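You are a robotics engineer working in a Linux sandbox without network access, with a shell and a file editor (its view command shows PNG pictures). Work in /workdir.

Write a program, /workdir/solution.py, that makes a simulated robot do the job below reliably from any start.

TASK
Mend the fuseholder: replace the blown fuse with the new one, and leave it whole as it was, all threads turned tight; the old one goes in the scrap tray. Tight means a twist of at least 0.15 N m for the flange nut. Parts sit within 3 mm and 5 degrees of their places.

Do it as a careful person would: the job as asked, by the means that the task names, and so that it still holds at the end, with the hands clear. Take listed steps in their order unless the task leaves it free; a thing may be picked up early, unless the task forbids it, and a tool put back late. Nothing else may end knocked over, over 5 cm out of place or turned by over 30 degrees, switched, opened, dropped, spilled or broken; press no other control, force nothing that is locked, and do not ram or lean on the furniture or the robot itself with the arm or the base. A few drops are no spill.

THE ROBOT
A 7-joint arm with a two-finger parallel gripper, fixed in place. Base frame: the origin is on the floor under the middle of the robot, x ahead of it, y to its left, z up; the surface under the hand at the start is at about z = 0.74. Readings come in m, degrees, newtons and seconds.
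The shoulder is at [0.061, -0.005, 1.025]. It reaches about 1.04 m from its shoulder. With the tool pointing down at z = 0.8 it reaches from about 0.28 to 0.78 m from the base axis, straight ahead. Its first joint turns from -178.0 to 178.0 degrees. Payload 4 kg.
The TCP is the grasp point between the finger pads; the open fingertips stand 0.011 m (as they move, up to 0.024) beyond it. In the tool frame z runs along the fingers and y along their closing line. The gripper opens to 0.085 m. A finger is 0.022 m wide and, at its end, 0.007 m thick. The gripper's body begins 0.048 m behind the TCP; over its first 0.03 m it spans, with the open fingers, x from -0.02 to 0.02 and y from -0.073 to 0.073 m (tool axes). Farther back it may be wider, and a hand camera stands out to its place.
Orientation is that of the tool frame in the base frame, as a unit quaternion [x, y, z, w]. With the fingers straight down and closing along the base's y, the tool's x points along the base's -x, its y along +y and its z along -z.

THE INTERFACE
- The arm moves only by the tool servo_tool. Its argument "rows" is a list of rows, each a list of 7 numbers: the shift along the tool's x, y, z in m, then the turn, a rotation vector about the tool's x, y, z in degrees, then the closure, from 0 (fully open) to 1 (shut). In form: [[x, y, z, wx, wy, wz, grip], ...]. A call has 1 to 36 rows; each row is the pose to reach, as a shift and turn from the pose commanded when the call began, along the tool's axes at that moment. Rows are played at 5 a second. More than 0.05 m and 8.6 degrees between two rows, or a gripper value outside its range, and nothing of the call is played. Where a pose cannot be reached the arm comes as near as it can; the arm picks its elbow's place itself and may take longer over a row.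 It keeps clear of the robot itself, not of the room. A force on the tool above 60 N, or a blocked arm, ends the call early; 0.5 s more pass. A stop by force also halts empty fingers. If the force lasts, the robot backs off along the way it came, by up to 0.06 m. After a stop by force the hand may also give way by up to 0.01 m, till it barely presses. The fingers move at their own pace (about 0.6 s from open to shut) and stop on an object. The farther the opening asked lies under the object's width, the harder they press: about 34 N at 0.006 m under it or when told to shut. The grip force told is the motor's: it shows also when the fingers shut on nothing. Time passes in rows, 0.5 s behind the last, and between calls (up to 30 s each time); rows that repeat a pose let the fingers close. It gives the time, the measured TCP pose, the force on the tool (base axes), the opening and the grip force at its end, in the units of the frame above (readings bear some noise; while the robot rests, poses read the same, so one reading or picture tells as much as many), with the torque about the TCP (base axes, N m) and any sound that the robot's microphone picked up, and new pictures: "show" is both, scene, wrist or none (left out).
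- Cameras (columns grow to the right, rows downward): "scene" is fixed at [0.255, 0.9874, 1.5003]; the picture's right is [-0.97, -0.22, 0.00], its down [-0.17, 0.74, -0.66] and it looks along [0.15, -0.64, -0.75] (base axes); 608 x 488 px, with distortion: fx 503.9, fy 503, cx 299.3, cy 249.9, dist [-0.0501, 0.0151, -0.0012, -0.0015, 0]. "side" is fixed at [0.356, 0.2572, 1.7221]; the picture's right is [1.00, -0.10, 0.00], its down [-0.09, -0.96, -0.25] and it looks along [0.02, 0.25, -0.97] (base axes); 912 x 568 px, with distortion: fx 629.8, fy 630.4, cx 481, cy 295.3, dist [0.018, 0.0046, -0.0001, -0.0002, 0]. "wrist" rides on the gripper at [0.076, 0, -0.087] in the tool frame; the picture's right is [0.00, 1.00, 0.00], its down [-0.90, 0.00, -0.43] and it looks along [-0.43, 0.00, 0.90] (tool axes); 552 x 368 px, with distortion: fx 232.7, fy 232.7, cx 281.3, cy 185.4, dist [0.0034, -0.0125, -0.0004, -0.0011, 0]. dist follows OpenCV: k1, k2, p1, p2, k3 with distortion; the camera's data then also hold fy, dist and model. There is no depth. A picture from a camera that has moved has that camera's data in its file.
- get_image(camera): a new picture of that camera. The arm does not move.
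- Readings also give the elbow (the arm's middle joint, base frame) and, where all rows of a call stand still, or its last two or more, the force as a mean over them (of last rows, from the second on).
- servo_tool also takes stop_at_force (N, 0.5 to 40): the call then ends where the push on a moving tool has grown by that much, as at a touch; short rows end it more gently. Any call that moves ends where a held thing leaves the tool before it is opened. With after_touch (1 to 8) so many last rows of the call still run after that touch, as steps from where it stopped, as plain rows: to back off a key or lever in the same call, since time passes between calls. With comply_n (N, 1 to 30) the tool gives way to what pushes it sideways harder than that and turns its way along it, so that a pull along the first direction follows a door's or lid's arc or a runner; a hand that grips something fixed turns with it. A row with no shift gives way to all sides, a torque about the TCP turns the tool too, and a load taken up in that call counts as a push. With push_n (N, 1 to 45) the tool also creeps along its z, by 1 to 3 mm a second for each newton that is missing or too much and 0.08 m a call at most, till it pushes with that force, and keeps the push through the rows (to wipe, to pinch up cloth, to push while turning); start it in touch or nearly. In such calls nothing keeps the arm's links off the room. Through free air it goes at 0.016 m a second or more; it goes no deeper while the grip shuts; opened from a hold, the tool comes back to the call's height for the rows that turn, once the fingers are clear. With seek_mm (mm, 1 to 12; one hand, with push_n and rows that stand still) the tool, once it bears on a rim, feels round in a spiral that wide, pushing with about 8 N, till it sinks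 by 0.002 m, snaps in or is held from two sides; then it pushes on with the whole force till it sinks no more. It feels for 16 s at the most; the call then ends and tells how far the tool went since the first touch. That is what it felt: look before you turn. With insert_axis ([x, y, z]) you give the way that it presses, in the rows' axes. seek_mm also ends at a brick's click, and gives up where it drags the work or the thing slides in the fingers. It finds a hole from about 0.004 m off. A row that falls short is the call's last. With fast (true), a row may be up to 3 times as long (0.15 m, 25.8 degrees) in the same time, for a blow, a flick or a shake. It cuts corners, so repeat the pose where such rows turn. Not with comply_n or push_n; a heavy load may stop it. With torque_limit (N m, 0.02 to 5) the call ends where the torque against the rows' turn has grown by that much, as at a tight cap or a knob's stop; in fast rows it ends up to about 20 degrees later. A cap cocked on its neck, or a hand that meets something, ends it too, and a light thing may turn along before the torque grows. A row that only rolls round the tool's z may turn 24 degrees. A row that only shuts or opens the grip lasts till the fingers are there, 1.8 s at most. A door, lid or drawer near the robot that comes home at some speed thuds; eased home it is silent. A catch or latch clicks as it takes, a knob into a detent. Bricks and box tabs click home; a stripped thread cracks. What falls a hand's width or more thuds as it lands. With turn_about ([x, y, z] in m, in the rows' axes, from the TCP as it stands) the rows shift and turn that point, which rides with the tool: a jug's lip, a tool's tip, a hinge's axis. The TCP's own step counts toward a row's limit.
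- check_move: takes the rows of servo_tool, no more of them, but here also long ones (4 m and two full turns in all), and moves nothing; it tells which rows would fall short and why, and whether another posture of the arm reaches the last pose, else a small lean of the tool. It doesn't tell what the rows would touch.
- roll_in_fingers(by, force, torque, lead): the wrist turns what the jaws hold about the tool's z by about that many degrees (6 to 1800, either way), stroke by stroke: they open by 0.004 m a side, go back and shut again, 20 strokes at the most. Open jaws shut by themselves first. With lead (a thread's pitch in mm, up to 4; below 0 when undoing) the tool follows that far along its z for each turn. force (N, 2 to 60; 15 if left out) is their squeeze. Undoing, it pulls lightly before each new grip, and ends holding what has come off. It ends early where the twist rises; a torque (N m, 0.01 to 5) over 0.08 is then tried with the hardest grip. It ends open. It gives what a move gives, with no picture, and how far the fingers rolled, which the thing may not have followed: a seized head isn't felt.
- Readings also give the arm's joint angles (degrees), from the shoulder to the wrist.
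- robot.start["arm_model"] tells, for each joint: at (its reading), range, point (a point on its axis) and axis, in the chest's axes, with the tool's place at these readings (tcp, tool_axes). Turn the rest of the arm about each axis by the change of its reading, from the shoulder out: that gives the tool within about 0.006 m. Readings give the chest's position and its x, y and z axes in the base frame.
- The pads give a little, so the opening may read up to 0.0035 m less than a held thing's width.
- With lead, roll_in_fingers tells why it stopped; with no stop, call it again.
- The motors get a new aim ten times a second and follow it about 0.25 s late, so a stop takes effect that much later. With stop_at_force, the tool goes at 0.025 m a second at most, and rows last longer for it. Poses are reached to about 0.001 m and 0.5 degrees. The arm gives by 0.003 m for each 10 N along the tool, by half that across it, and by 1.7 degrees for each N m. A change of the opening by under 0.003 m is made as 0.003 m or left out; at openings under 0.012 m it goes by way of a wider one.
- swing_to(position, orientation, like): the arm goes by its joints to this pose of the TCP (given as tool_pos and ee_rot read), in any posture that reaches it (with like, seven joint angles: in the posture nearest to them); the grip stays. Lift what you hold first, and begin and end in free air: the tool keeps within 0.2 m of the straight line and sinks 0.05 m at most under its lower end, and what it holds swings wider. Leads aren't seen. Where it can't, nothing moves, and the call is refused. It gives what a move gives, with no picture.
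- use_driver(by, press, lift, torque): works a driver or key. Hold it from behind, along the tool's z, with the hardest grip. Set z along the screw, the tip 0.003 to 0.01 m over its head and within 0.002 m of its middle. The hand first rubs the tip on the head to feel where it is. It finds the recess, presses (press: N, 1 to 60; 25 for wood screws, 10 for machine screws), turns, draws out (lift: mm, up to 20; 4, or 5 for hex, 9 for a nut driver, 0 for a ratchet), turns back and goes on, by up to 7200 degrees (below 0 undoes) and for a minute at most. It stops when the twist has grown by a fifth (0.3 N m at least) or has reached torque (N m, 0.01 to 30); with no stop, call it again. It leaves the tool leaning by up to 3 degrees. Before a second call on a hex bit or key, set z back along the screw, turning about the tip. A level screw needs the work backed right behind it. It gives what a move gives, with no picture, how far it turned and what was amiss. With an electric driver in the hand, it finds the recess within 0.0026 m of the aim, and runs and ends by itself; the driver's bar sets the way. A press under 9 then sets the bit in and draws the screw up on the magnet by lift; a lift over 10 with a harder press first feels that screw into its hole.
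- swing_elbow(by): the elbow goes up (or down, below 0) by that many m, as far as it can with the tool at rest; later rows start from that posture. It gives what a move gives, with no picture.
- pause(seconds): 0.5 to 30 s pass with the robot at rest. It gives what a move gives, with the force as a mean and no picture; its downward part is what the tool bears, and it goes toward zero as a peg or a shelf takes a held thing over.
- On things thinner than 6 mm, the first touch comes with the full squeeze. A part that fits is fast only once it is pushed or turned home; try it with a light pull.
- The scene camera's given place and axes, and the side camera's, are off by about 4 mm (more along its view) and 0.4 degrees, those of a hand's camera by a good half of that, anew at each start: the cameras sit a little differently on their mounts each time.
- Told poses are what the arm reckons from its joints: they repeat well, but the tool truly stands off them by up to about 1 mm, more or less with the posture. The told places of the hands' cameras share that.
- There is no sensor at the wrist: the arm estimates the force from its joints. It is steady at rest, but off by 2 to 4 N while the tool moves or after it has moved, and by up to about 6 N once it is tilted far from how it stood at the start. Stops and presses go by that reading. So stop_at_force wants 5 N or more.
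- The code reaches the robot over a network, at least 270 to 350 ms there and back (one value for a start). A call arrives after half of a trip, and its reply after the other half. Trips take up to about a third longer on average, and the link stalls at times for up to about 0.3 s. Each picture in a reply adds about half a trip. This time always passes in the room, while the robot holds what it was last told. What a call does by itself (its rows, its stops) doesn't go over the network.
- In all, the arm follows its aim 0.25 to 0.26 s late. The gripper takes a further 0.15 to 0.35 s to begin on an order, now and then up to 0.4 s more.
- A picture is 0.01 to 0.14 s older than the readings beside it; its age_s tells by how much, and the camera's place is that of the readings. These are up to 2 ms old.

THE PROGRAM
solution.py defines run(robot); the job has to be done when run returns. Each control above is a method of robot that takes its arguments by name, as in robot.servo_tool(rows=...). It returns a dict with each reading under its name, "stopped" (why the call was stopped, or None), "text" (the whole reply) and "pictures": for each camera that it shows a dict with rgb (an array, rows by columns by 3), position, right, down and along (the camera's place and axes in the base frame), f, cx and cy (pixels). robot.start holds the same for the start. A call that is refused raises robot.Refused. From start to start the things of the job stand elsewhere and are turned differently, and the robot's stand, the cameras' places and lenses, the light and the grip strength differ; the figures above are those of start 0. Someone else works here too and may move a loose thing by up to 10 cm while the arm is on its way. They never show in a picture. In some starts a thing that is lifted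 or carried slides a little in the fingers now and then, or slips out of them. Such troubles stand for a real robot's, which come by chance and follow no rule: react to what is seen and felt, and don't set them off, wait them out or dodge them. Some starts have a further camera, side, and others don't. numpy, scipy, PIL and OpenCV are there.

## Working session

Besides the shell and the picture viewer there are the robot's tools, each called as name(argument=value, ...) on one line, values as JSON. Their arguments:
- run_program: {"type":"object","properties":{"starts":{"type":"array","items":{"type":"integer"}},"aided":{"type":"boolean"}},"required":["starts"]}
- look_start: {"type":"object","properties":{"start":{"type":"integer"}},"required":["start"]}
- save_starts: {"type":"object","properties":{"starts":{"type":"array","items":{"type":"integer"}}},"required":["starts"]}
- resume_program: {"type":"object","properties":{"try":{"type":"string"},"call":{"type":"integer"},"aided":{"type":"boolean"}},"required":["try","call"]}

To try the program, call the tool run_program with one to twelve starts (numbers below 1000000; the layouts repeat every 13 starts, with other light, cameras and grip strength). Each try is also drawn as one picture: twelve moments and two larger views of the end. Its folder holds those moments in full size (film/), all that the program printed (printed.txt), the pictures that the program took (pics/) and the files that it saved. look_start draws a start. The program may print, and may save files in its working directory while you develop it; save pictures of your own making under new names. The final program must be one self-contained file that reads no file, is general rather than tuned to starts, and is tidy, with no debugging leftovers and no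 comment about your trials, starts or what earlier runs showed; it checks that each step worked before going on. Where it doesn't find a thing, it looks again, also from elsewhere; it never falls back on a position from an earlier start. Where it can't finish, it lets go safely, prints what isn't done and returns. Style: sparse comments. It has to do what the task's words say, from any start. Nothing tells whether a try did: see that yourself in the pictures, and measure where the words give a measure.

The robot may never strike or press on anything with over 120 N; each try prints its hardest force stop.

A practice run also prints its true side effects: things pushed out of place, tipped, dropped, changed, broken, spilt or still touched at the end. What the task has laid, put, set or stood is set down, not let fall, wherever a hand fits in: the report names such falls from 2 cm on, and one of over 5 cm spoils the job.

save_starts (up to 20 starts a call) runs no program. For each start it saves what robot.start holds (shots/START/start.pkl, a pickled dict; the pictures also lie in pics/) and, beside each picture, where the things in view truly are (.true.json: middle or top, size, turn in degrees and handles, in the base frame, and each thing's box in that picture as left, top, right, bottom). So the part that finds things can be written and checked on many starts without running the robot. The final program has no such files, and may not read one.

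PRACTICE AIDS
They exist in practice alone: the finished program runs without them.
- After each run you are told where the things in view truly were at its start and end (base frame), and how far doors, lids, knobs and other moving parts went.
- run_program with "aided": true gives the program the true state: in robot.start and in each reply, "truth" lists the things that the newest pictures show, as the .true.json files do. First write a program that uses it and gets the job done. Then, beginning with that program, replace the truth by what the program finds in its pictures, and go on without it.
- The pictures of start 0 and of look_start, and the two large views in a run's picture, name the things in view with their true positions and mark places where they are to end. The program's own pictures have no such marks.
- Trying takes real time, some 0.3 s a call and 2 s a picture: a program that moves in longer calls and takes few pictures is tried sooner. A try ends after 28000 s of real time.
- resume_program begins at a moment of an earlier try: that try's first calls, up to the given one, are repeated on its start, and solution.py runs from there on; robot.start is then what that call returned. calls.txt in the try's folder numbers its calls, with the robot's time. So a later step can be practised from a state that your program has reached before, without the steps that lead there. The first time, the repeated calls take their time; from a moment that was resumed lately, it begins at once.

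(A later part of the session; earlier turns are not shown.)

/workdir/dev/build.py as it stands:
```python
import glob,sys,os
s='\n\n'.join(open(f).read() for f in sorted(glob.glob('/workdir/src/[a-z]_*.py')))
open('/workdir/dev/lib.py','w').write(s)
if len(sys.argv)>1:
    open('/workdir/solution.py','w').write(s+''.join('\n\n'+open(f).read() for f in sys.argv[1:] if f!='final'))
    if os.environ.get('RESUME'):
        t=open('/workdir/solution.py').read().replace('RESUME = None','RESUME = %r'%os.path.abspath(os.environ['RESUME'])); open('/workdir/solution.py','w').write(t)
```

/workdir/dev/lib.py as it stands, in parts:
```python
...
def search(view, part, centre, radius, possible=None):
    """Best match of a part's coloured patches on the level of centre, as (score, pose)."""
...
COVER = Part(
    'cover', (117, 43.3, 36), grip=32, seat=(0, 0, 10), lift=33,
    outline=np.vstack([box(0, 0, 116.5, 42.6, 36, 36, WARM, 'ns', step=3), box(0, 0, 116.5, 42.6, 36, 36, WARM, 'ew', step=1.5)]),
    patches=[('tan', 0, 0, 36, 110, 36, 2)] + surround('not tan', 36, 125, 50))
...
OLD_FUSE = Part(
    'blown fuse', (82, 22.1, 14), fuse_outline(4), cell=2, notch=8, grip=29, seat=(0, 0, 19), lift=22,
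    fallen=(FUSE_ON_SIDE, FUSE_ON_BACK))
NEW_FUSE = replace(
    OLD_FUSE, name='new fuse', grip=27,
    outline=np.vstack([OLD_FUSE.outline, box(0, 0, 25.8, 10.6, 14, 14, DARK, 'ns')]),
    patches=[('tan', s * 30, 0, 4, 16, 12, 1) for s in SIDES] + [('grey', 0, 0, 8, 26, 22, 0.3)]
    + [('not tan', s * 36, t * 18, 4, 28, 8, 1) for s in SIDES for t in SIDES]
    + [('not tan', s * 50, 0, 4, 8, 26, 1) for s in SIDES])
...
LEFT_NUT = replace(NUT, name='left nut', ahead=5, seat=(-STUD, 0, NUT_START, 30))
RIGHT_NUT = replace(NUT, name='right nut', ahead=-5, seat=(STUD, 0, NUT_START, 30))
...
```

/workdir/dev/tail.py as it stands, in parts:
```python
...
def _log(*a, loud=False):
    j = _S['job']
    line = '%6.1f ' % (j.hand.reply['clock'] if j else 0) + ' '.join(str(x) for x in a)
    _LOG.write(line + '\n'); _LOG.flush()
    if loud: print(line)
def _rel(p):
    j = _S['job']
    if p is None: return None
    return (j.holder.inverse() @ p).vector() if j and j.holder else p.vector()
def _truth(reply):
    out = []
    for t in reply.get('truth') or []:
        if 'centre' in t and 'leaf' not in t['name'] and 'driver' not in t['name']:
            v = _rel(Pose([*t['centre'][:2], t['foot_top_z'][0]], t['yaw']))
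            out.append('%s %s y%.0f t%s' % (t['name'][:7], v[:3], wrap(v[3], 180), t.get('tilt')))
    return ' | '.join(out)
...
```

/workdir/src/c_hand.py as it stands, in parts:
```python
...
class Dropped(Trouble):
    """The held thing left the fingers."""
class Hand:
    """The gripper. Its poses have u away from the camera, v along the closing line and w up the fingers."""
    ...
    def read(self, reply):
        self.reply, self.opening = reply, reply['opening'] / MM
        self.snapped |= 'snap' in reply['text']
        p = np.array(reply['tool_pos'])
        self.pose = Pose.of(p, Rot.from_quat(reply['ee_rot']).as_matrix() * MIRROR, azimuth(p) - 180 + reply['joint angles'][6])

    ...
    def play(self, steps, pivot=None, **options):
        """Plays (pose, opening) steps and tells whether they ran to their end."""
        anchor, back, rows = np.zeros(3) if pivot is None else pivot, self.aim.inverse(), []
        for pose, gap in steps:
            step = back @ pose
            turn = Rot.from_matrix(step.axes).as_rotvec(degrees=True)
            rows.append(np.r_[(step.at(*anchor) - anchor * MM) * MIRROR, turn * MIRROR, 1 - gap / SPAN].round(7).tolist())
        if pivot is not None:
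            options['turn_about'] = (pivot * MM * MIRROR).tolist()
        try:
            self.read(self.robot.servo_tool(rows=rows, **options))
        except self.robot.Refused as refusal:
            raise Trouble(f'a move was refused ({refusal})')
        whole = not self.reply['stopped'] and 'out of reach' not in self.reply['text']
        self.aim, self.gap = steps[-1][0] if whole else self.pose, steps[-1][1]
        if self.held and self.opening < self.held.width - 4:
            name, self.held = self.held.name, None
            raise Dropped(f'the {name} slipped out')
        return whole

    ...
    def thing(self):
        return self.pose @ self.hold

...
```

```bash
cd /workdir && grep -h -B3 "Dropped" runs/022_start105/log.txt runs/023_start101/log.txt | cut -c1-260; grep -h "left the tool" runs/0*/log.txt | cut -c1-260; grep -A12 "Dropped" runs/022_start101/log.txt | grep LOOK | cut -c1-300; cat runs/022_start101/printed.txt
```

```text
 506.8    #185 2 [] at [-97.   -1.4  42.2  28.    6.9   4.2] err [  0.   0. -15.] F [  4.6  10.4 -20.4] Mz -0.7 op 18.4 gf 34.8 el 1.19  stops so far: 1
 506.8 > set_down
 508.6    #186 8 [] at [-91.  -20.8  77.8  13.8   2.9   1.8] err [ 9.2 12.4 32.1] F [-2.2 -0.2  2. ] Mz 0.03 op 0.0 gf 28.0 el 1.24 stopped in row 4: the held thing left the tool stops so far: 1
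 508.6 !  set_down Dropped the left nut slipped out
--
 296.6   HOLD left nut true-believed [-0.4 -0.2  0.3] tilt 1
 296.6 > set_down
 299.0    #112 7 [] at [  51.9 -194.2   28.3    0.2    0.1   -0.1] err [0.7 0.8 0.4] F [ 0.4  1.9 -1. ] Mz 0.01 op 0.0 gf 23.5 el 1.33 stopped in row 7: the held thing left the tool 
 299.0 !  set_down Dropped the left nut slipped out
--
  File "solution.py", line 835, in _lplay
    return _play(self, steps, pivot, **kw)
  File "solution.py", line 365, in play
    raise Dropped(f'the {self.held.name} slipped out')
<run_path>.Dropped: the left nut slipped out
 396.2    #96 30 [] at [35.4  3.5 56.4 30.1  0.   0.2] err [4.3 4.2 2.2] F [-1.6 -1.4  1.7] Mz 0.01 op 0.0 gf 26.7 stopped in row 5: the held thing left the tool; the commanded pose is now the measured one 
 396.2 !  take_nut_off Trouble a turn ended early (stopped in row 5: the held thing left the tool; the commanded pose is now the measured one)
 396.2 > recover a turn ended early (stopped in row 5: the held thing left the tool; the commanded pose is now the measured one)
 412.7    #103 30 [] at [36.5  2.9 56.4 28.5 -0.2  0.1] err [4.6 3.  2.2] F [-1.  -0.8  2.7] Mz 0.02 op 0.0 gf 24.1 stopped in row 14: the held thing left the tool; the commanded pose is now the measured on 
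 412.7 !  take_nut_off Trouble a turn ended early (stopped in row 14: the held thing left the tool; the commanded pose is now the measured one)
 412.7 > recover a turn ended early (stopped in row 14: the held thing left the tool; the commanded pose is now the measured one)
 907.6    #317 7 [] at [  0.3 -57.1  79.2  -0.3  -0.2  -0.2] err [-40.5 -40.3   4.5] F [ 0.2  1.8 -1.3] Mz -0.09 op 32.4 gf 0.0 el 1.24 stopped in row 4: the held thing left the tool 
 508.6    #186 8 [] at [-91.  -20.8  77.8  13.8   2.9   1.8] err [ 9.2 12.4 32.1] F [-2.2 -0.2  2. ] Mz 0.03 op 0.0 gf 28.0 el 1.24 stopped in row 4: the held thing left the tool stops so far: 1
 299.0    #112 7 [] at [  51.9 -194.2   28.3    0.2    0.1   -0.1] err [0.7 0.8 0.4] F [ 0.4  1.9 -1. ] Mz 0.01 op 0.0 gf 23.5 el 1.33 stopped in row 7: the held thing left the tool 
 914.6   LOOK 25 new fus [ 0.4 -1.5 18.6] y-0 t0 | flange  [-30.   -0.7  22.6] y46 t0 | flange  [30.8 -0.8 22.6] y45 t0 | amber c [   0.3 -111.8  -15.4] y-1 t0 | blown f [249.3 -41.2 -11.4] y12 t0 | scrap t [256.3 -32.7 -15.4] y12 t0
 907.6 !  insert Dropped the cover slipped out
Trouble: the cover slipped out
 960.1 END holder [505.7 534.3 755.4 -45.    0.    0. ] mount [ 0.6  1.  -1.7  0.1 -0.   0.2] cpu 7
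```

```bash
cd /workdir && python - <<'E'
s=open('src/c_hand.py').read()
s=s.replace("if self.held and self.opening < self.held.width - 4:","if self.held and (self.opening < self.held.width - 4 or 'left the tool' in self.reply['text']):")
open('src/c_hand.py','w').write(s)
E
cat > dev/exp4.py <<'E'
_rng = None
_p2 = Hand.play
_budget = {}
def _inject(self, steps, pivot=None, **kw):
    global _rng
    if _rng is None: _rng = np.random.default_rng(int(self.robot.start['pictures']['wrist']['rgb'].sum()))
    h = self.held
    if h and not kw and pivot is None and len(steps) >= 5 and h in (COVER, OLD_FUSE, NEW_FUSE, LEFT_NUT, RIGHT_NUT) and h.name not in _budget and sum(_budget.values()) < 4 and _rng.random() < ODDS.get(h.name, .2):
        _budget[h.name] = 1
        j = _rng.integers(1, len(steps) - 1)
        self.held = None
        _p2(self, steps[:j] + [(p, h.width + 10) for p, _ in (steps[j:] + steps[-1:] * 2)[:3]])
        _log('INJECT', h.name, _rel(self.thing()), loud=True)
        _p2(self, [(self.aim, 0)] * 3, show='both')
        _log('  TRUTH', _truth(self.reply))
        raise Dropped(f'the {h.name} slipped out')
    return _p2(self, steps, pivot, **kw)
ODDS = {'cover': .12, 'blown fuse': .3, 'new fuse': .3, 'left nut': .3, 'right nut': .3}
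Hand.play = _inject
E
python dev/build.py dev/tail.py
```

```text
(no output)
```

run_program(starts=[102,103,104,105,106,107,108,109,110,111,112,114], aided=true)

```text
start 102: the program ran to its end; ended at 903 s after 318 calls; force stops 0; side effects: none; picture: runs/027_start102/film.png
truly, at the start (base frame, m): new fuse middle [0.393, 0.008, 0.747], turned 77.0 degrees; flange nut middle [0.585, 0.0, 0.784], turned -90.0 degrees; flange nut middle [0.585, -0.061, 0.784], turned -90.0 degrees; amber cover middle [0.585, -0.03, 0.783], turned -90.0 degrees; blown fuse middle [0.585, -0.03, 0.781], turned -90.0 degrees; scrap tray top [0.489, -0.25, 0.744], turned -84.0 degrees; leaflet middle [0.794, 0.098, 0.873], turned -70.0 degrees
truly, at the end (base frame, m): new fuse middle [0.585, -0.03, 0.781], turned 90.0 degrees; flange nut middle [0.585, 0.0, 0.784], turned -52.0 degrees; flange nut middle [0.585, -0.06, 0.784], turned -52.0 degrees; amber cover middle [0.585, -0.03, 0.783], turned -90.0 degrees; blown fuse middle [0.49, -0.251, 0.751], turned -84.0 degrees; scrap tray top [0.489, -0.25, 0.744], turned -84.0 degrees; leaflet middle [0.794, 0.098, 0.873], turned -70.0 degrees; nut driver middle [0.68, -0.255, 0.807], turned -90.0 degrees; scrap tray middle [0.489, -0.25, 0.751], turned -84.0 degrees
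The fuseholder is mended.
 902.8 END holder [584.9 -30.2 754.8 -89.9   0.    0. ] mount [-2.  -0.9  3.4 -0.  -0.3 -0.1] cpu 9

start 103: the program ran to its end; ended at 961 s after 334 calls; force stops 0; side effects: none; picture: runs/027_start103/film.png
truly, at the start (base frame, m): new fuse middle [0.46, 0.289, 0.747], turned -93.0 degrees; flange nut middle [0.59, 0.449, 0.784], turned -45.0 degrees; flange nut middle [0.633, 0.406, 0.784], turned -45.0 degrees; amber cover middle [0.612, 0.428, 0.783], turned -45.0 degrees; blown fuse middle [0.612, 0.428, 0.781], turned -45.0 degrees; scrap tray top [0.688, 0.163, 0.744], turned -37.0 degrees
truly, at the end (base frame, m): new fuse middle [0.612, 0.428, 0.781], turned -46.0 degrees; flange nut middle [0.59, 0.449, 0.784], turned 0.0 degrees; flange nut middle [0.633, 0.406, 0.784], turned 0.0 degrees; amber cover middle [0.612, 0.428, 0.783], turned -45.0 degrees; blown fuse middle [0.686, 0.164, 0.751], turned -37.0 degrees; scrap tray top [0.689, 0.163, 0.744], turned -37.0 degrees; nut driver middle [0.838, 0.336, 0.807], turned -45.0 degrees; leaflet middle [0.739, 0.674, 0.873], turned -49.0 degrees; scrap tray middle [0.689, 0.163, 0.751], turned -37.0 degrees
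 884.2 > seek COVER
 902.4 < seek COVER [  6.7 -93.7 -15.  179.7   0.    0. ]
 906.6 > drag COVER COVER
The fuseholder is mended.
 960.9 END holder [611.4 427.7 754.7 -45.2   0.    0. ] mount [-0.9  0.9  2.3 -0.   0.  -0.2] cpu 10

start 104: the program ran to its end; ended at 896 s after 326 calls; force stops 0; side effects: none; picture: runs/027_start104/film.png
truly, at the start (base frame, m): new fuse middle [0.316, 0.624, 0.747], turned -154.0 degrees; flange nut middle [0.413, 0.485, 0.784], turned -45.0 degrees; flange nut middle [0.456, 0.442, 0.784], turned -45.0 degrees; amber cover middle [0.435, 0.463, 0.783], turned -45.0 degrees; blown fuse middle [0.435, 0.463, 0.781], turned -45.0 degrees; scrap tray top [0.588, 0.244, 0.744], turned -36.0 degrees
truly, at the end (base frame, m): new fuse middle [0.435, 0.464, 0.781], turned 135.0 degrees; flange nut middle [0.413, 0.485, 0.784], turned 0.0 degrees; flange nut middle [0.456, 0.442, 0.784], turned -1.0 degrees; amber cover middle [0.435, 0.463, 0.783], turned -45.0 degrees; blown fuse middle [0.587, 0.245, 0.751], turned -36.0 degrees; scrap tray top [0.588, 0.244, 0.744], turned -36.0 degrees; nut driver middle [0.661, 0.371, 0.807], turned -45.0 degrees; scrap tray middle [0.588, 0.244, 0.751], turned -36.0 degrees; leaflet middle [0.684, 0.691, 0.873], turned -60.0 degrees
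 439.3   HOLD new fuse true-believed [-1.4 -0.3 -2.4] tilt 0
 834.6 > seek COVER
 852.9 < seek COVER [ -69.1 -114.   -15.   179.4    0.     0. ]
 868.8   HOLD cover true-believed [ 1.  -0.1 -2.4] tilt 0
The fuseholder is mended.
 895.7 END holder [435.1 463.6 755.1 -44.9   0.    0. ] mount [ 3.8  0.5 -2.3 -0.1 -0.1 -0. ] cpu 10

start 105: the program ran to its end; ended at 936 s after 328 calls; force stops 0; side effects: none; picture: runs/027_start105/film.png
truly, at the start (base frame, m): new fuse middle [0.329, 0.654, 0.747], turned -35.0 degrees; flange nut middle [0.519, 0.449, 0.784], turned -45.0 degrees; flange nut middle [0.563, 0.406, 0.784], turned -45.0 degrees; amber cover middle [0.541, 0.428, 0.783], turned -45.0 degrees; blown fuse middle [0.541, 0.428, 0.781], turned -45.0 degrees; scrap tray top [0.67, 0.22, 0.744], turned -29.0 degrees; scrap tray middle [0.67, 0.22, 0.751], turned -29.0 degrees
truly, at the end (base frame, m): new fuse middle [0.541, 0.428, 0.781], turned -45.0 degrees; flange nut middle [0.519, 0.449, 0.784], turned 0.0 degrees; flange nut middle [0.563, 0.406, 0.784], turned -1.0 degrees; amber cover middle [0.541, 0.428, 0.783], turned -45.0 degrees; blown fuse middle [0.668, 0.221, 0.751], turned -29.0 degrees; scrap tray top [0.67, 0.22, 0.744], turned -29.0 degrees; nut driver middle [0.767, 0.336, 0.807], turned -45.0 degrees; leaflet middle [0.681, 0.666, 0.873], turned -53.0 degrees; scrap tray middle [0.67, 0.22, 0.751], turned -29.0 degrees
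 871.9 > seek COVER
 890.4 < seek COVER [  21.5 -198.7  -15.   175.6    0.     0. ]
The fuseholder is mended.
 935.5 END holder [540.1 427.4 755.6 -44.8   0.    0. ] mount [-1.6 -1.3 -0.   0.1 -0.2  0.1] cpu 12

start 106: the program ran to its end; ended at 938 s after 323 calls; force stops 0; side effects: none; picture: runs/027_start106/film.png
truly, at the start (base frame, m): new fuse middle [0.315, 0.581, 0.747], turned -103.0 degrees; flange nut middle [0.555, 0.485, 0.784], turned -45.0 degrees; flange nut middle [0.598, 0.441, 0.784], turned -45.0 degrees; amber cover middle [0.576, 0.463, 0.783], turned -45.0 degrees; blown fuse middle [0.576, 0.463, 0.781], turned -45.0 degrees; scrap tray top [0.685, 0.251, 0.744], turned -35.0 degrees
truly, at the end (base frame, m): new fuse middle [0.576, 0.463, 0.781], turned -45.0 degrees; flange nut middle [0.555, 0.485, 0.784], turned -2.0 degrees; flange nut middle [0.598, 0.441, 0.784], turned -2.0 degrees; amber cover middle [0.576, 0.463, 0.783], turned -45.0 degrees; blown fuse middle [0.683, 0.252, 0.751], turned -35.0 degrees; scrap tray top [0.685, 0.251, 0.744], turned -35.0 degrees; nut driver middle [0.803, 0.371, 0.807], turned -45.0 degrees; scrap tray middle [0.685, 0.251, 0.751], turned -35.0 degrees; leaflet middle [0.795, 0.643, 0.873], turned -33.0 degrees
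The fuseholder is mended.
 937.9 END holder [575.8 462.7 754.8 -45.2   0.    0. ] mount [-0.9 -0.8  0.8  0.1 -0.2 -0.2] cpu 9

start 107: the program ran to its end; ended at 947 s after 339 calls; force stops 0; side effects: none; picture: runs/027_start107/film.png
truly, at the start (base frame, m): new fuse middle [0.295, 0.297, 0.747], turned 86.0 degrees; flange nut middle [0.519, 0.379, 0.784], turned -45.0 degrees; flange nut middle [0.563, 0.335, 0.784], turned -45.0 degrees; amber cover middle [0.541, 0.357, 0.783], turned -45.0 degrees; blown fuse middle [0.541, 0.357, 0.781], turned -45.0 degrees; scrap tray top [0.685, 0.186, 0.744], turned -43.0 degrees; nut driver middle [0.767, 0.265, 0.807], turned -45.0 degrees; scrap tray middle [0.685, 0.186, 0.751], turned -43.0 degrees
truly, at the end (base frame, m): new fuse middle [0.54, 0.356, 0.781], turned 135.0 degrees; flange nut middle [0.519, 0.379, 0.784], turned -5.0 degrees; flange nut middle [0.563, 0.335, 0.784], turned -6.0 degrees; amber cover middle [0.541, 0.357, 0.783], turned -45.0 degrees; blown fuse middle [0.677, 0.182, 0.751], turned -29.0 degrees; scrap tray top [0.686, 0.185, 0.744], turned -44.0 degrees; nut driver middle [0.767, 0.265, 0.807], turned -45.0 degrees; scrap tray middle [0.686, 0.185, 0.751], turned -44.0 degrees; leaflet middle [0.815, 0.518, 0.873], turned -52.0 degrees
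 482.6 !  grasp Trouble the left nut was not gripped squarely
Trouble: the left nut was not gripped squarely
 489.4 > seek LEFT_NUT
 508.0 < seek LEFT_NUT [-211.3 -182.7  -15.    45.2    0.     0. ]
The fuseholder is mended.
 947.2 END holder [540.8 356.5 754.9 -45.2   0.    0. ] mount [-0.5 -0.6 -4.7  0.   0.  -0. ] cpu 24

start 108: the program ran to its end; ended at 957 s after 317 calls; force stops 0; side effects: none; picture: runs/027_start108/film.png
truly, at the start (base frame, m): new fuse middle [0.29, 0.69, 0.747], turned -165.0 degrees; flange nut middle [0.519, 0.52, 0.784], turned -45.0 degrees; flange nut middle [0.563, 0.477, 0.784], turned -45.0 degrees; amber cover middle [0.541, 0.499, 0.783], turned -45.0 degrees; blown fuse middle [0.541, 0.499, 0.781], turned -45.0 degrees; scrap tray top [0.592, 0.3, 0.744], turned -11.0 degrees; scrap tray middle [0.592, 0.3, 0.751], turned -11.0 degrees
truly, at the end (base frame, m): new fuse middle [0.541, 0.499, 0.781], turned 135.0 degrees; flange nut middle [0.519, 0.52, 0.784], turned 1.0 degrees; flange nut middle [0.563, 0.477, 0.784], turned 0.0 degrees; amber cover middle [0.541, 0.499, 0.783], turned -45.0 degrees; blown fuse middle [0.592, 0.301, 0.751], turned -11.0 degrees; scrap tray top [0.592, 0.301, 0.744], turned -10.0 degrees; scrap tray middle [0.592, 0.301, 0.751], turned -10.0 degrees; nut driver middle [0.767, 0.407, 0.807], turned -45.0 degrees; leaflet middle [0.799, 0.651, 0.873], turned -38.0 degrees
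The fuseholder is mended.
 956.9 END holder [540.7 498.  754.5 -45.2   0.    0. ] mount [-1.1  0.6 -0.2  0.  -0.1 -0.3] cpu 10

start 109: the program ran to its end; ended at 945 s after 339 calls; force stops 0; side effects: none; picture: runs/027_start109/film.png
truly, at the start (base frame, m): new fuse middle [0.55, 0.341, 0.747], turned 136.0 degrees; flange nut middle [0.585, 0.1, 0.784], turned -90.0 degrees; flange nut middle [0.585, 0.039, 0.784], turned -90.0 degrees; amber cover middle [0.585, 0.07, 0.783], turned -90.0 degrees; blown fuse middle [0.585, 0.07, 0.781], turned -90.0 degrees; scrap tray top [0.458, -0.119, 0.744], turned -65.0 degrees
truly, at the end (base frame, m): new fuse middle [0.585, 0.07, 0.781], turned 90.0 degrees; flange nut middle [0.585, 0.1, 0.784], turned -48.0 degrees; flange nut middle [0.585, 0.04, 0.784], turned -50.0 degrees; amber cover middle [0.585, 0.07, 0.783], turned -90.0 degrees; blown fuse middle [0.457, -0.116, 0.751], turned -65.0 degrees; scrap tray top [0.458, -0.119, 0.744], turned -65.0 degrees; nut driver middle [0.68, -0.155, 0.807], turned -90.0 degrees; scrap tray middle [0.458, -0.119, 0.751], turned -65.0 degrees; leaflet middle [0.937, -0.015, 0.873], turned -101.0 degrees
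 878.8 > seek COVER
 898.0 < seek COVER [ -55.5 -131.9  -15.   180.     0.     0. ]
The fuseholder is mended.
 945.2 END holder [585.   71.1 755.2 -89.9   0.    0. ] mount [-0.7 -0.3 -0.1  0.2  0.   0.1] cpu 10

start 110: the program ran to its end; ended at 948 s after 327 calls; force stops 0; side effects: none; picture: runs/027_start110/film.png
truly, at the start (base frame, m): new fuse middle [0.375, -0.208, 0.747], turned -63.0 degrees; flange nut middle [0.585, -0.1, 0.784], turned -90.0 degrees; flange nut middle [0.585, -0.161, 0.784], turned -90.0 degrees; amber cover middle [0.585, -0.13, 0.783], turned -90.0 degrees; blown fuse middle [0.585, -0.13, 0.781], turned -90.0 degrees; scrap tray top [0.453, -0.367, 0.744], turned -105.0 degrees; scrap tray middle [0.453, -0.367, 0.751], turned -105.0 degrees
truly, at the end (base frame, m): new fuse middle [0.585, -0.13, 0.781], turned -90.0 degrees; flange nut middle [0.585, -0.1, 0.784], turned -47.0 degrees; flange nut middle [0.585, -0.161, 0.784], turned -48.0 degrees; amber cover middle [0.585, -0.13, 0.783], turned -90.0 degrees; blown fuse middle [0.454, -0.366, 0.751], turned -105.0 degrees; scrap tray top [0.453, -0.367, 0.744], turned -105.0 degrees; leaflet middle [0.755, -0.067, 0.873], turned -88.0 degrees; nut driver middle [0.68, -0.355, 0.807], turned -90.0 degrees; scrap tray middle [0.453, -0.367, 0.751], turned -105.0 degrees
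 678.8 > seek RIGHT_NUT
 698.3 < seek RIGHT_NUT [ -29.1 -304.   -15.    90.1    0.     0. ]
The fuseholder is mended.
 947.3 END holder [ 584.9 -129.9  754.7  -90.1    0.     0. ] mount [ 0.4 -0.9 -0.5  0.   0.1 -0. ] cpu 17

start 111: the program ran to its end; ended at 944 s after 336 calls; force stops 0; side effects: none; picture: runs/027_start111/film.png
truly, at the start (base frame, m): new fuse middle [0.421, 0.626, 0.747], turned 4.0 degrees; flange nut middle [0.449, 0.449, 0.784], turned -45.0 degrees; flange nut middle [0.492, 0.406, 0.784], turned -45.0 degrees; amber cover middle [0.47, 0.428, 0.783], turned -45.0 degrees; blown fuse middle [0.47, 0.428, 0.781], turned -45.0 degrees; scrap tray top [0.607, 0.2, 0.744], turned -40.0 degrees; scrap tray middle [0.607, 0.2, 0.751], turned -40.0 degrees; nut driver middle [0.697, 0.336, 0.807], turned -45.0 degrees
truly, at the end (base frame, m): new fuse middle [0.471, 0.428, 0.781], turned -45.0 degrees; flange nut middle [0.449, 0.449, 0.784], turned 0.0 degrees; flange nut middle [0.492, 0.406, 0.784], turned 2.0 degrees; amber cover middle [0.47, 0.428, 0.783], turned -45.0 degrees; blown fuse middle [0.606, 0.201, 0.751], turned -40.0 degrees; scrap tray top [0.607, 0.2, 0.744], turned -40.0 degrees; nut driver middle [0.697, 0.336, 0.807], turned -45.0 degrees; scrap tray middle [0.607, 0.2, 0.751], turned -40.0 degrees; leaflet middle [0.759, 0.536, 0.873], turned -32.0 degrees
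 458.5   HOLD new fuse true-believed [-2.3  0.4  0.2] tilt 1
 670.6 !  grasp Trouble the right nut was not gripped squarely
Trouble: the right nut was not gripped squarely
 677.0 > seek RIGHT_NUT
 695.8 < seek RIGHT_NUT [105.4 -88.5 -15.   45.1   0.    0. ]
The fuseholder is mended.
 944.0 END holder [471.2 426.5 755.  -45.1   0.    0. ] mount [ 0.3  0.8  3.   0.3 -0.2  0.1] cpu 27

start 112: the program ran to its end; ended at 911 s after 318 calls; force stops 0; side effects: none; picture: runs/027_start112/film.png
truly, at the start (base frame, m): new fuse middle [0.371, 0.348, 0.747], turned -23.0 degrees; flange nut middle [0.585, 0.1, 0.784], turned -90.0 degrees; flange nut middle [0.585, 0.039, 0.784], turned -90.0 degrees; amber cover middle [0.585, 0.07, 0.783], turned -90.0 degrees; blown fuse middle [0.585, 0.07, 0.781], turned -90.0 degrees; scrap tray top [0.558, -0.17, 0.744], turned -99.0 degrees; nut driver middle [0.68, -0.155, 0.807], turned -90.0 degrees; scrap tray middle [0.558, -0.17, 0.751], turned -99.0 degrees
truly, at the end (base frame, m): new fuse middle [0.585, 0.07, 0.781], turned -91.0 degrees; flange nut middle [0.585, 0.101, 0.784], turned -46.0 degrees; flange nut middle [0.585, 0.039, 0.784], turned -47.0 degrees; amber cover middle [0.585, 0.07, 0.783], turned -90.0 degrees; blown fuse middle [0.551, -0.166, 0.751], turned -115.0 degrees; scrap tray top [0.558, -0.17, 0.744], turned -99.0 degrees; leaflet middle [0.792, 0.185, 0.873], turned -71.0 degrees; nut driver middle [0.68, -0.155, 0.807], turned -90.0 degrees; scrap tray middle [0.558, -0.17, 0.751], turned -99.0 degrees
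The fuseholder is mended.
 911.2 END holder [584.8  69.8 754.5 -90.3   0.    0. ] mount [-4.4 -0.8 -1.   0.2  0.  -0.2] cpu 8

start 114: the program ran to its end; ended at 960 s after 320 calls; force stops 0; side effects: none; picture: runs/027_start114/film.png
truly, at the start (base frame, m): new fuse middle [0.286, 0.652, 0.747], turned -158.0 degrees; flange nut middle [0.484, 0.555, 0.784], turned -45.0 degrees; flange nut middle [0.527, 0.512, 0.784], turned -45.0 degrees; amber cover middle [0.506, 0.534, 0.783], turned -45.0 degrees; blown fuse middle [0.506, 0.534, 0.781], turned -45.0 degrees; scrap tray top [0.664, 0.33, 0.744], turned -33.0 degrees; scrap tray middle [0.664, 0.33, 0.751], turned -33.0 degrees
truly, at the end (base frame, m): new fuse middle [0.506, 0.534, 0.781], turned 135.0 degrees; flange nut middle [0.484, 0.555, 0.784], turned 0.0 degrees; flange nut middle [0.527, 0.512, 0.784], turned -2.0 degrees; amber cover middle [0.506, 0.534, 0.783], turned -45.0 degrees; blown fuse middle [0.657, 0.324, 0.751], turned -33.0 degrees; scrap tray top [0.664, 0.33, 0.744], turned -33.0 degrees; nut driver middle [0.732, 0.442, 0.807], turned -45.0 degrees; scrap tray middle [0.664, 0.33, 0.751], turned -33.0 degrees; leaflet middle [0.706, 0.754, 0.873], turned -62.0 degrees
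The fuseholder is mended.
 959.3 END holder [506.  533.2 755.2 -45.    0.    0. ] mount [-1.1 -0.1  2.8  0.2 -0.3 -0.1] cpu 9
```

```bash
cd /workdir && cat > dev/tight.py <<'E'
import sys,glob,re
for f in sorted(glob.glob('/workdir/runs/%s/log.txt'%sys.argv[1])):
    L=open(f).read().split('\n'); out=[]
    for i,l in enumerate(L):
        if '< wedges True' in l:
            j=i
            while '> wedges' not in L[j]: j-=1
            n=0;k=j
            while '> tighten' not in L[k]: n+='> wedges' in L[k]; k-=1
            rows=[re.search(r'at \[\s*\S+\s+\S+\s+\S+\s+(\S+).*Mz (\S+) op (\S+) gf (\S+)',x).groups() for x in L[j+1:i] if '#' in x]
            out.append('n%d gf %s '%(n,rows[-1][3])+' '.join('%.0f:%s'%(30-float(r[0]),r[2]) for r in rows))
    last=[l for l in L if 'LOOK' in l][-1]
    print(f.split('/')[-2],re.findall(r'flange[^y]*y(-?\d+)',last)); [print('     ',o) for o in out]
E
python dev/tight.py '027*'
```

```text
027_start102 ['38', '38']
      n6 gf 43.7 0:10.0 15:10.0 30:10.8
      n6 gf 43.4 -0:10.0 14:10.0 30:10.8
027_start103 ['45', '45']
      n6 gf 27.9 0:9.9 15:10.5 20:10.5 25:10.8
      n6 gf 27.9 -0:9.9 14:10.5 20:10.5 25:10.8
027_start104 ['45', '44']
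      n6 gf 31.5 -0:10.0 15:10.4 20:10.4 25:10.9
      n6 gf 31.5 0:10.0 15:10.4 20:10.4 24:10.9
027_start105 ['45', '44']
      n6 gf 35.4 -0:10.0 14:10.5 19:10.5 24:10.8
      n6 gf 35.0 0:10.0 15:10.5 20:10.5 24:10.8
027_start106 ['43', '43']
      n6 gf 33.5 0:9.9 14:10.3 19:10.3 24:10.8
      n6 gf 33.5 -0:9.9 14:10.3 19:10.3 24:10.8
027_start107 ['40', '39']
      n6 gf 39.8 0:10.0 14:10.4 19:10.4 25:10.4 29:10.8
      n6 gf 40.2 -0:10.0 15:10.0 30:10.8
027_start108 ['46', '45']
      n6 gf 28.0 -0:10.0 14:10.4 19:10.4 25:10.8
      n6 gf 28.7 -0:10.0 14:10.4 19:10.4 24:10.8
027_start109 ['42', '40']
      n6 gf 39.4 -0:10.0 15:10.4 19:10.4 24:10.4 30:10.9
      n6 gf 38.9 0:10.0 15:10.4 20:10.4 24:10.4 30:10.9
027_start110 ['43', '42']
      n6 gf 35.0 -0:10.1 15:10.4 30:10.8 35:11.2
      n6 gf 34.6 -0:10.1 14:10.4 29:10.8 34:11.2
027_start111 ['45', '47']
      n6 gf 27.6 0:9.9 14:10.5 20:10.5 24:10.9
      n6 gf 27.5 -0:9.9 14:10.5 19:10.5 24:10.9
027_start112 ['44', '43']
      n6 gf 39.2 -0:9.9 15:10.3 20:10.3 25:10.8
      n6 gf 38.9 -0:9.9 15:10.3 20:10.3 25:10.8
027_start114 ['45', '43']
      n6 gf 33.2 -0:9.9 15:10.3 20:10.3 24:10.6 30:11.0
      n6 gf 33.6 -0:9.9 15:10.3 20:10.3 24:10.6 29:10.6 34:11.0
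```

```bash
cd /workdir && cp -r src dev/src_027 && python dev/build.py final && cp solution.py dev/sol_027.py && python dev/build.py dev/tail.py dev/exp4.py
```

```text
(no output)
```

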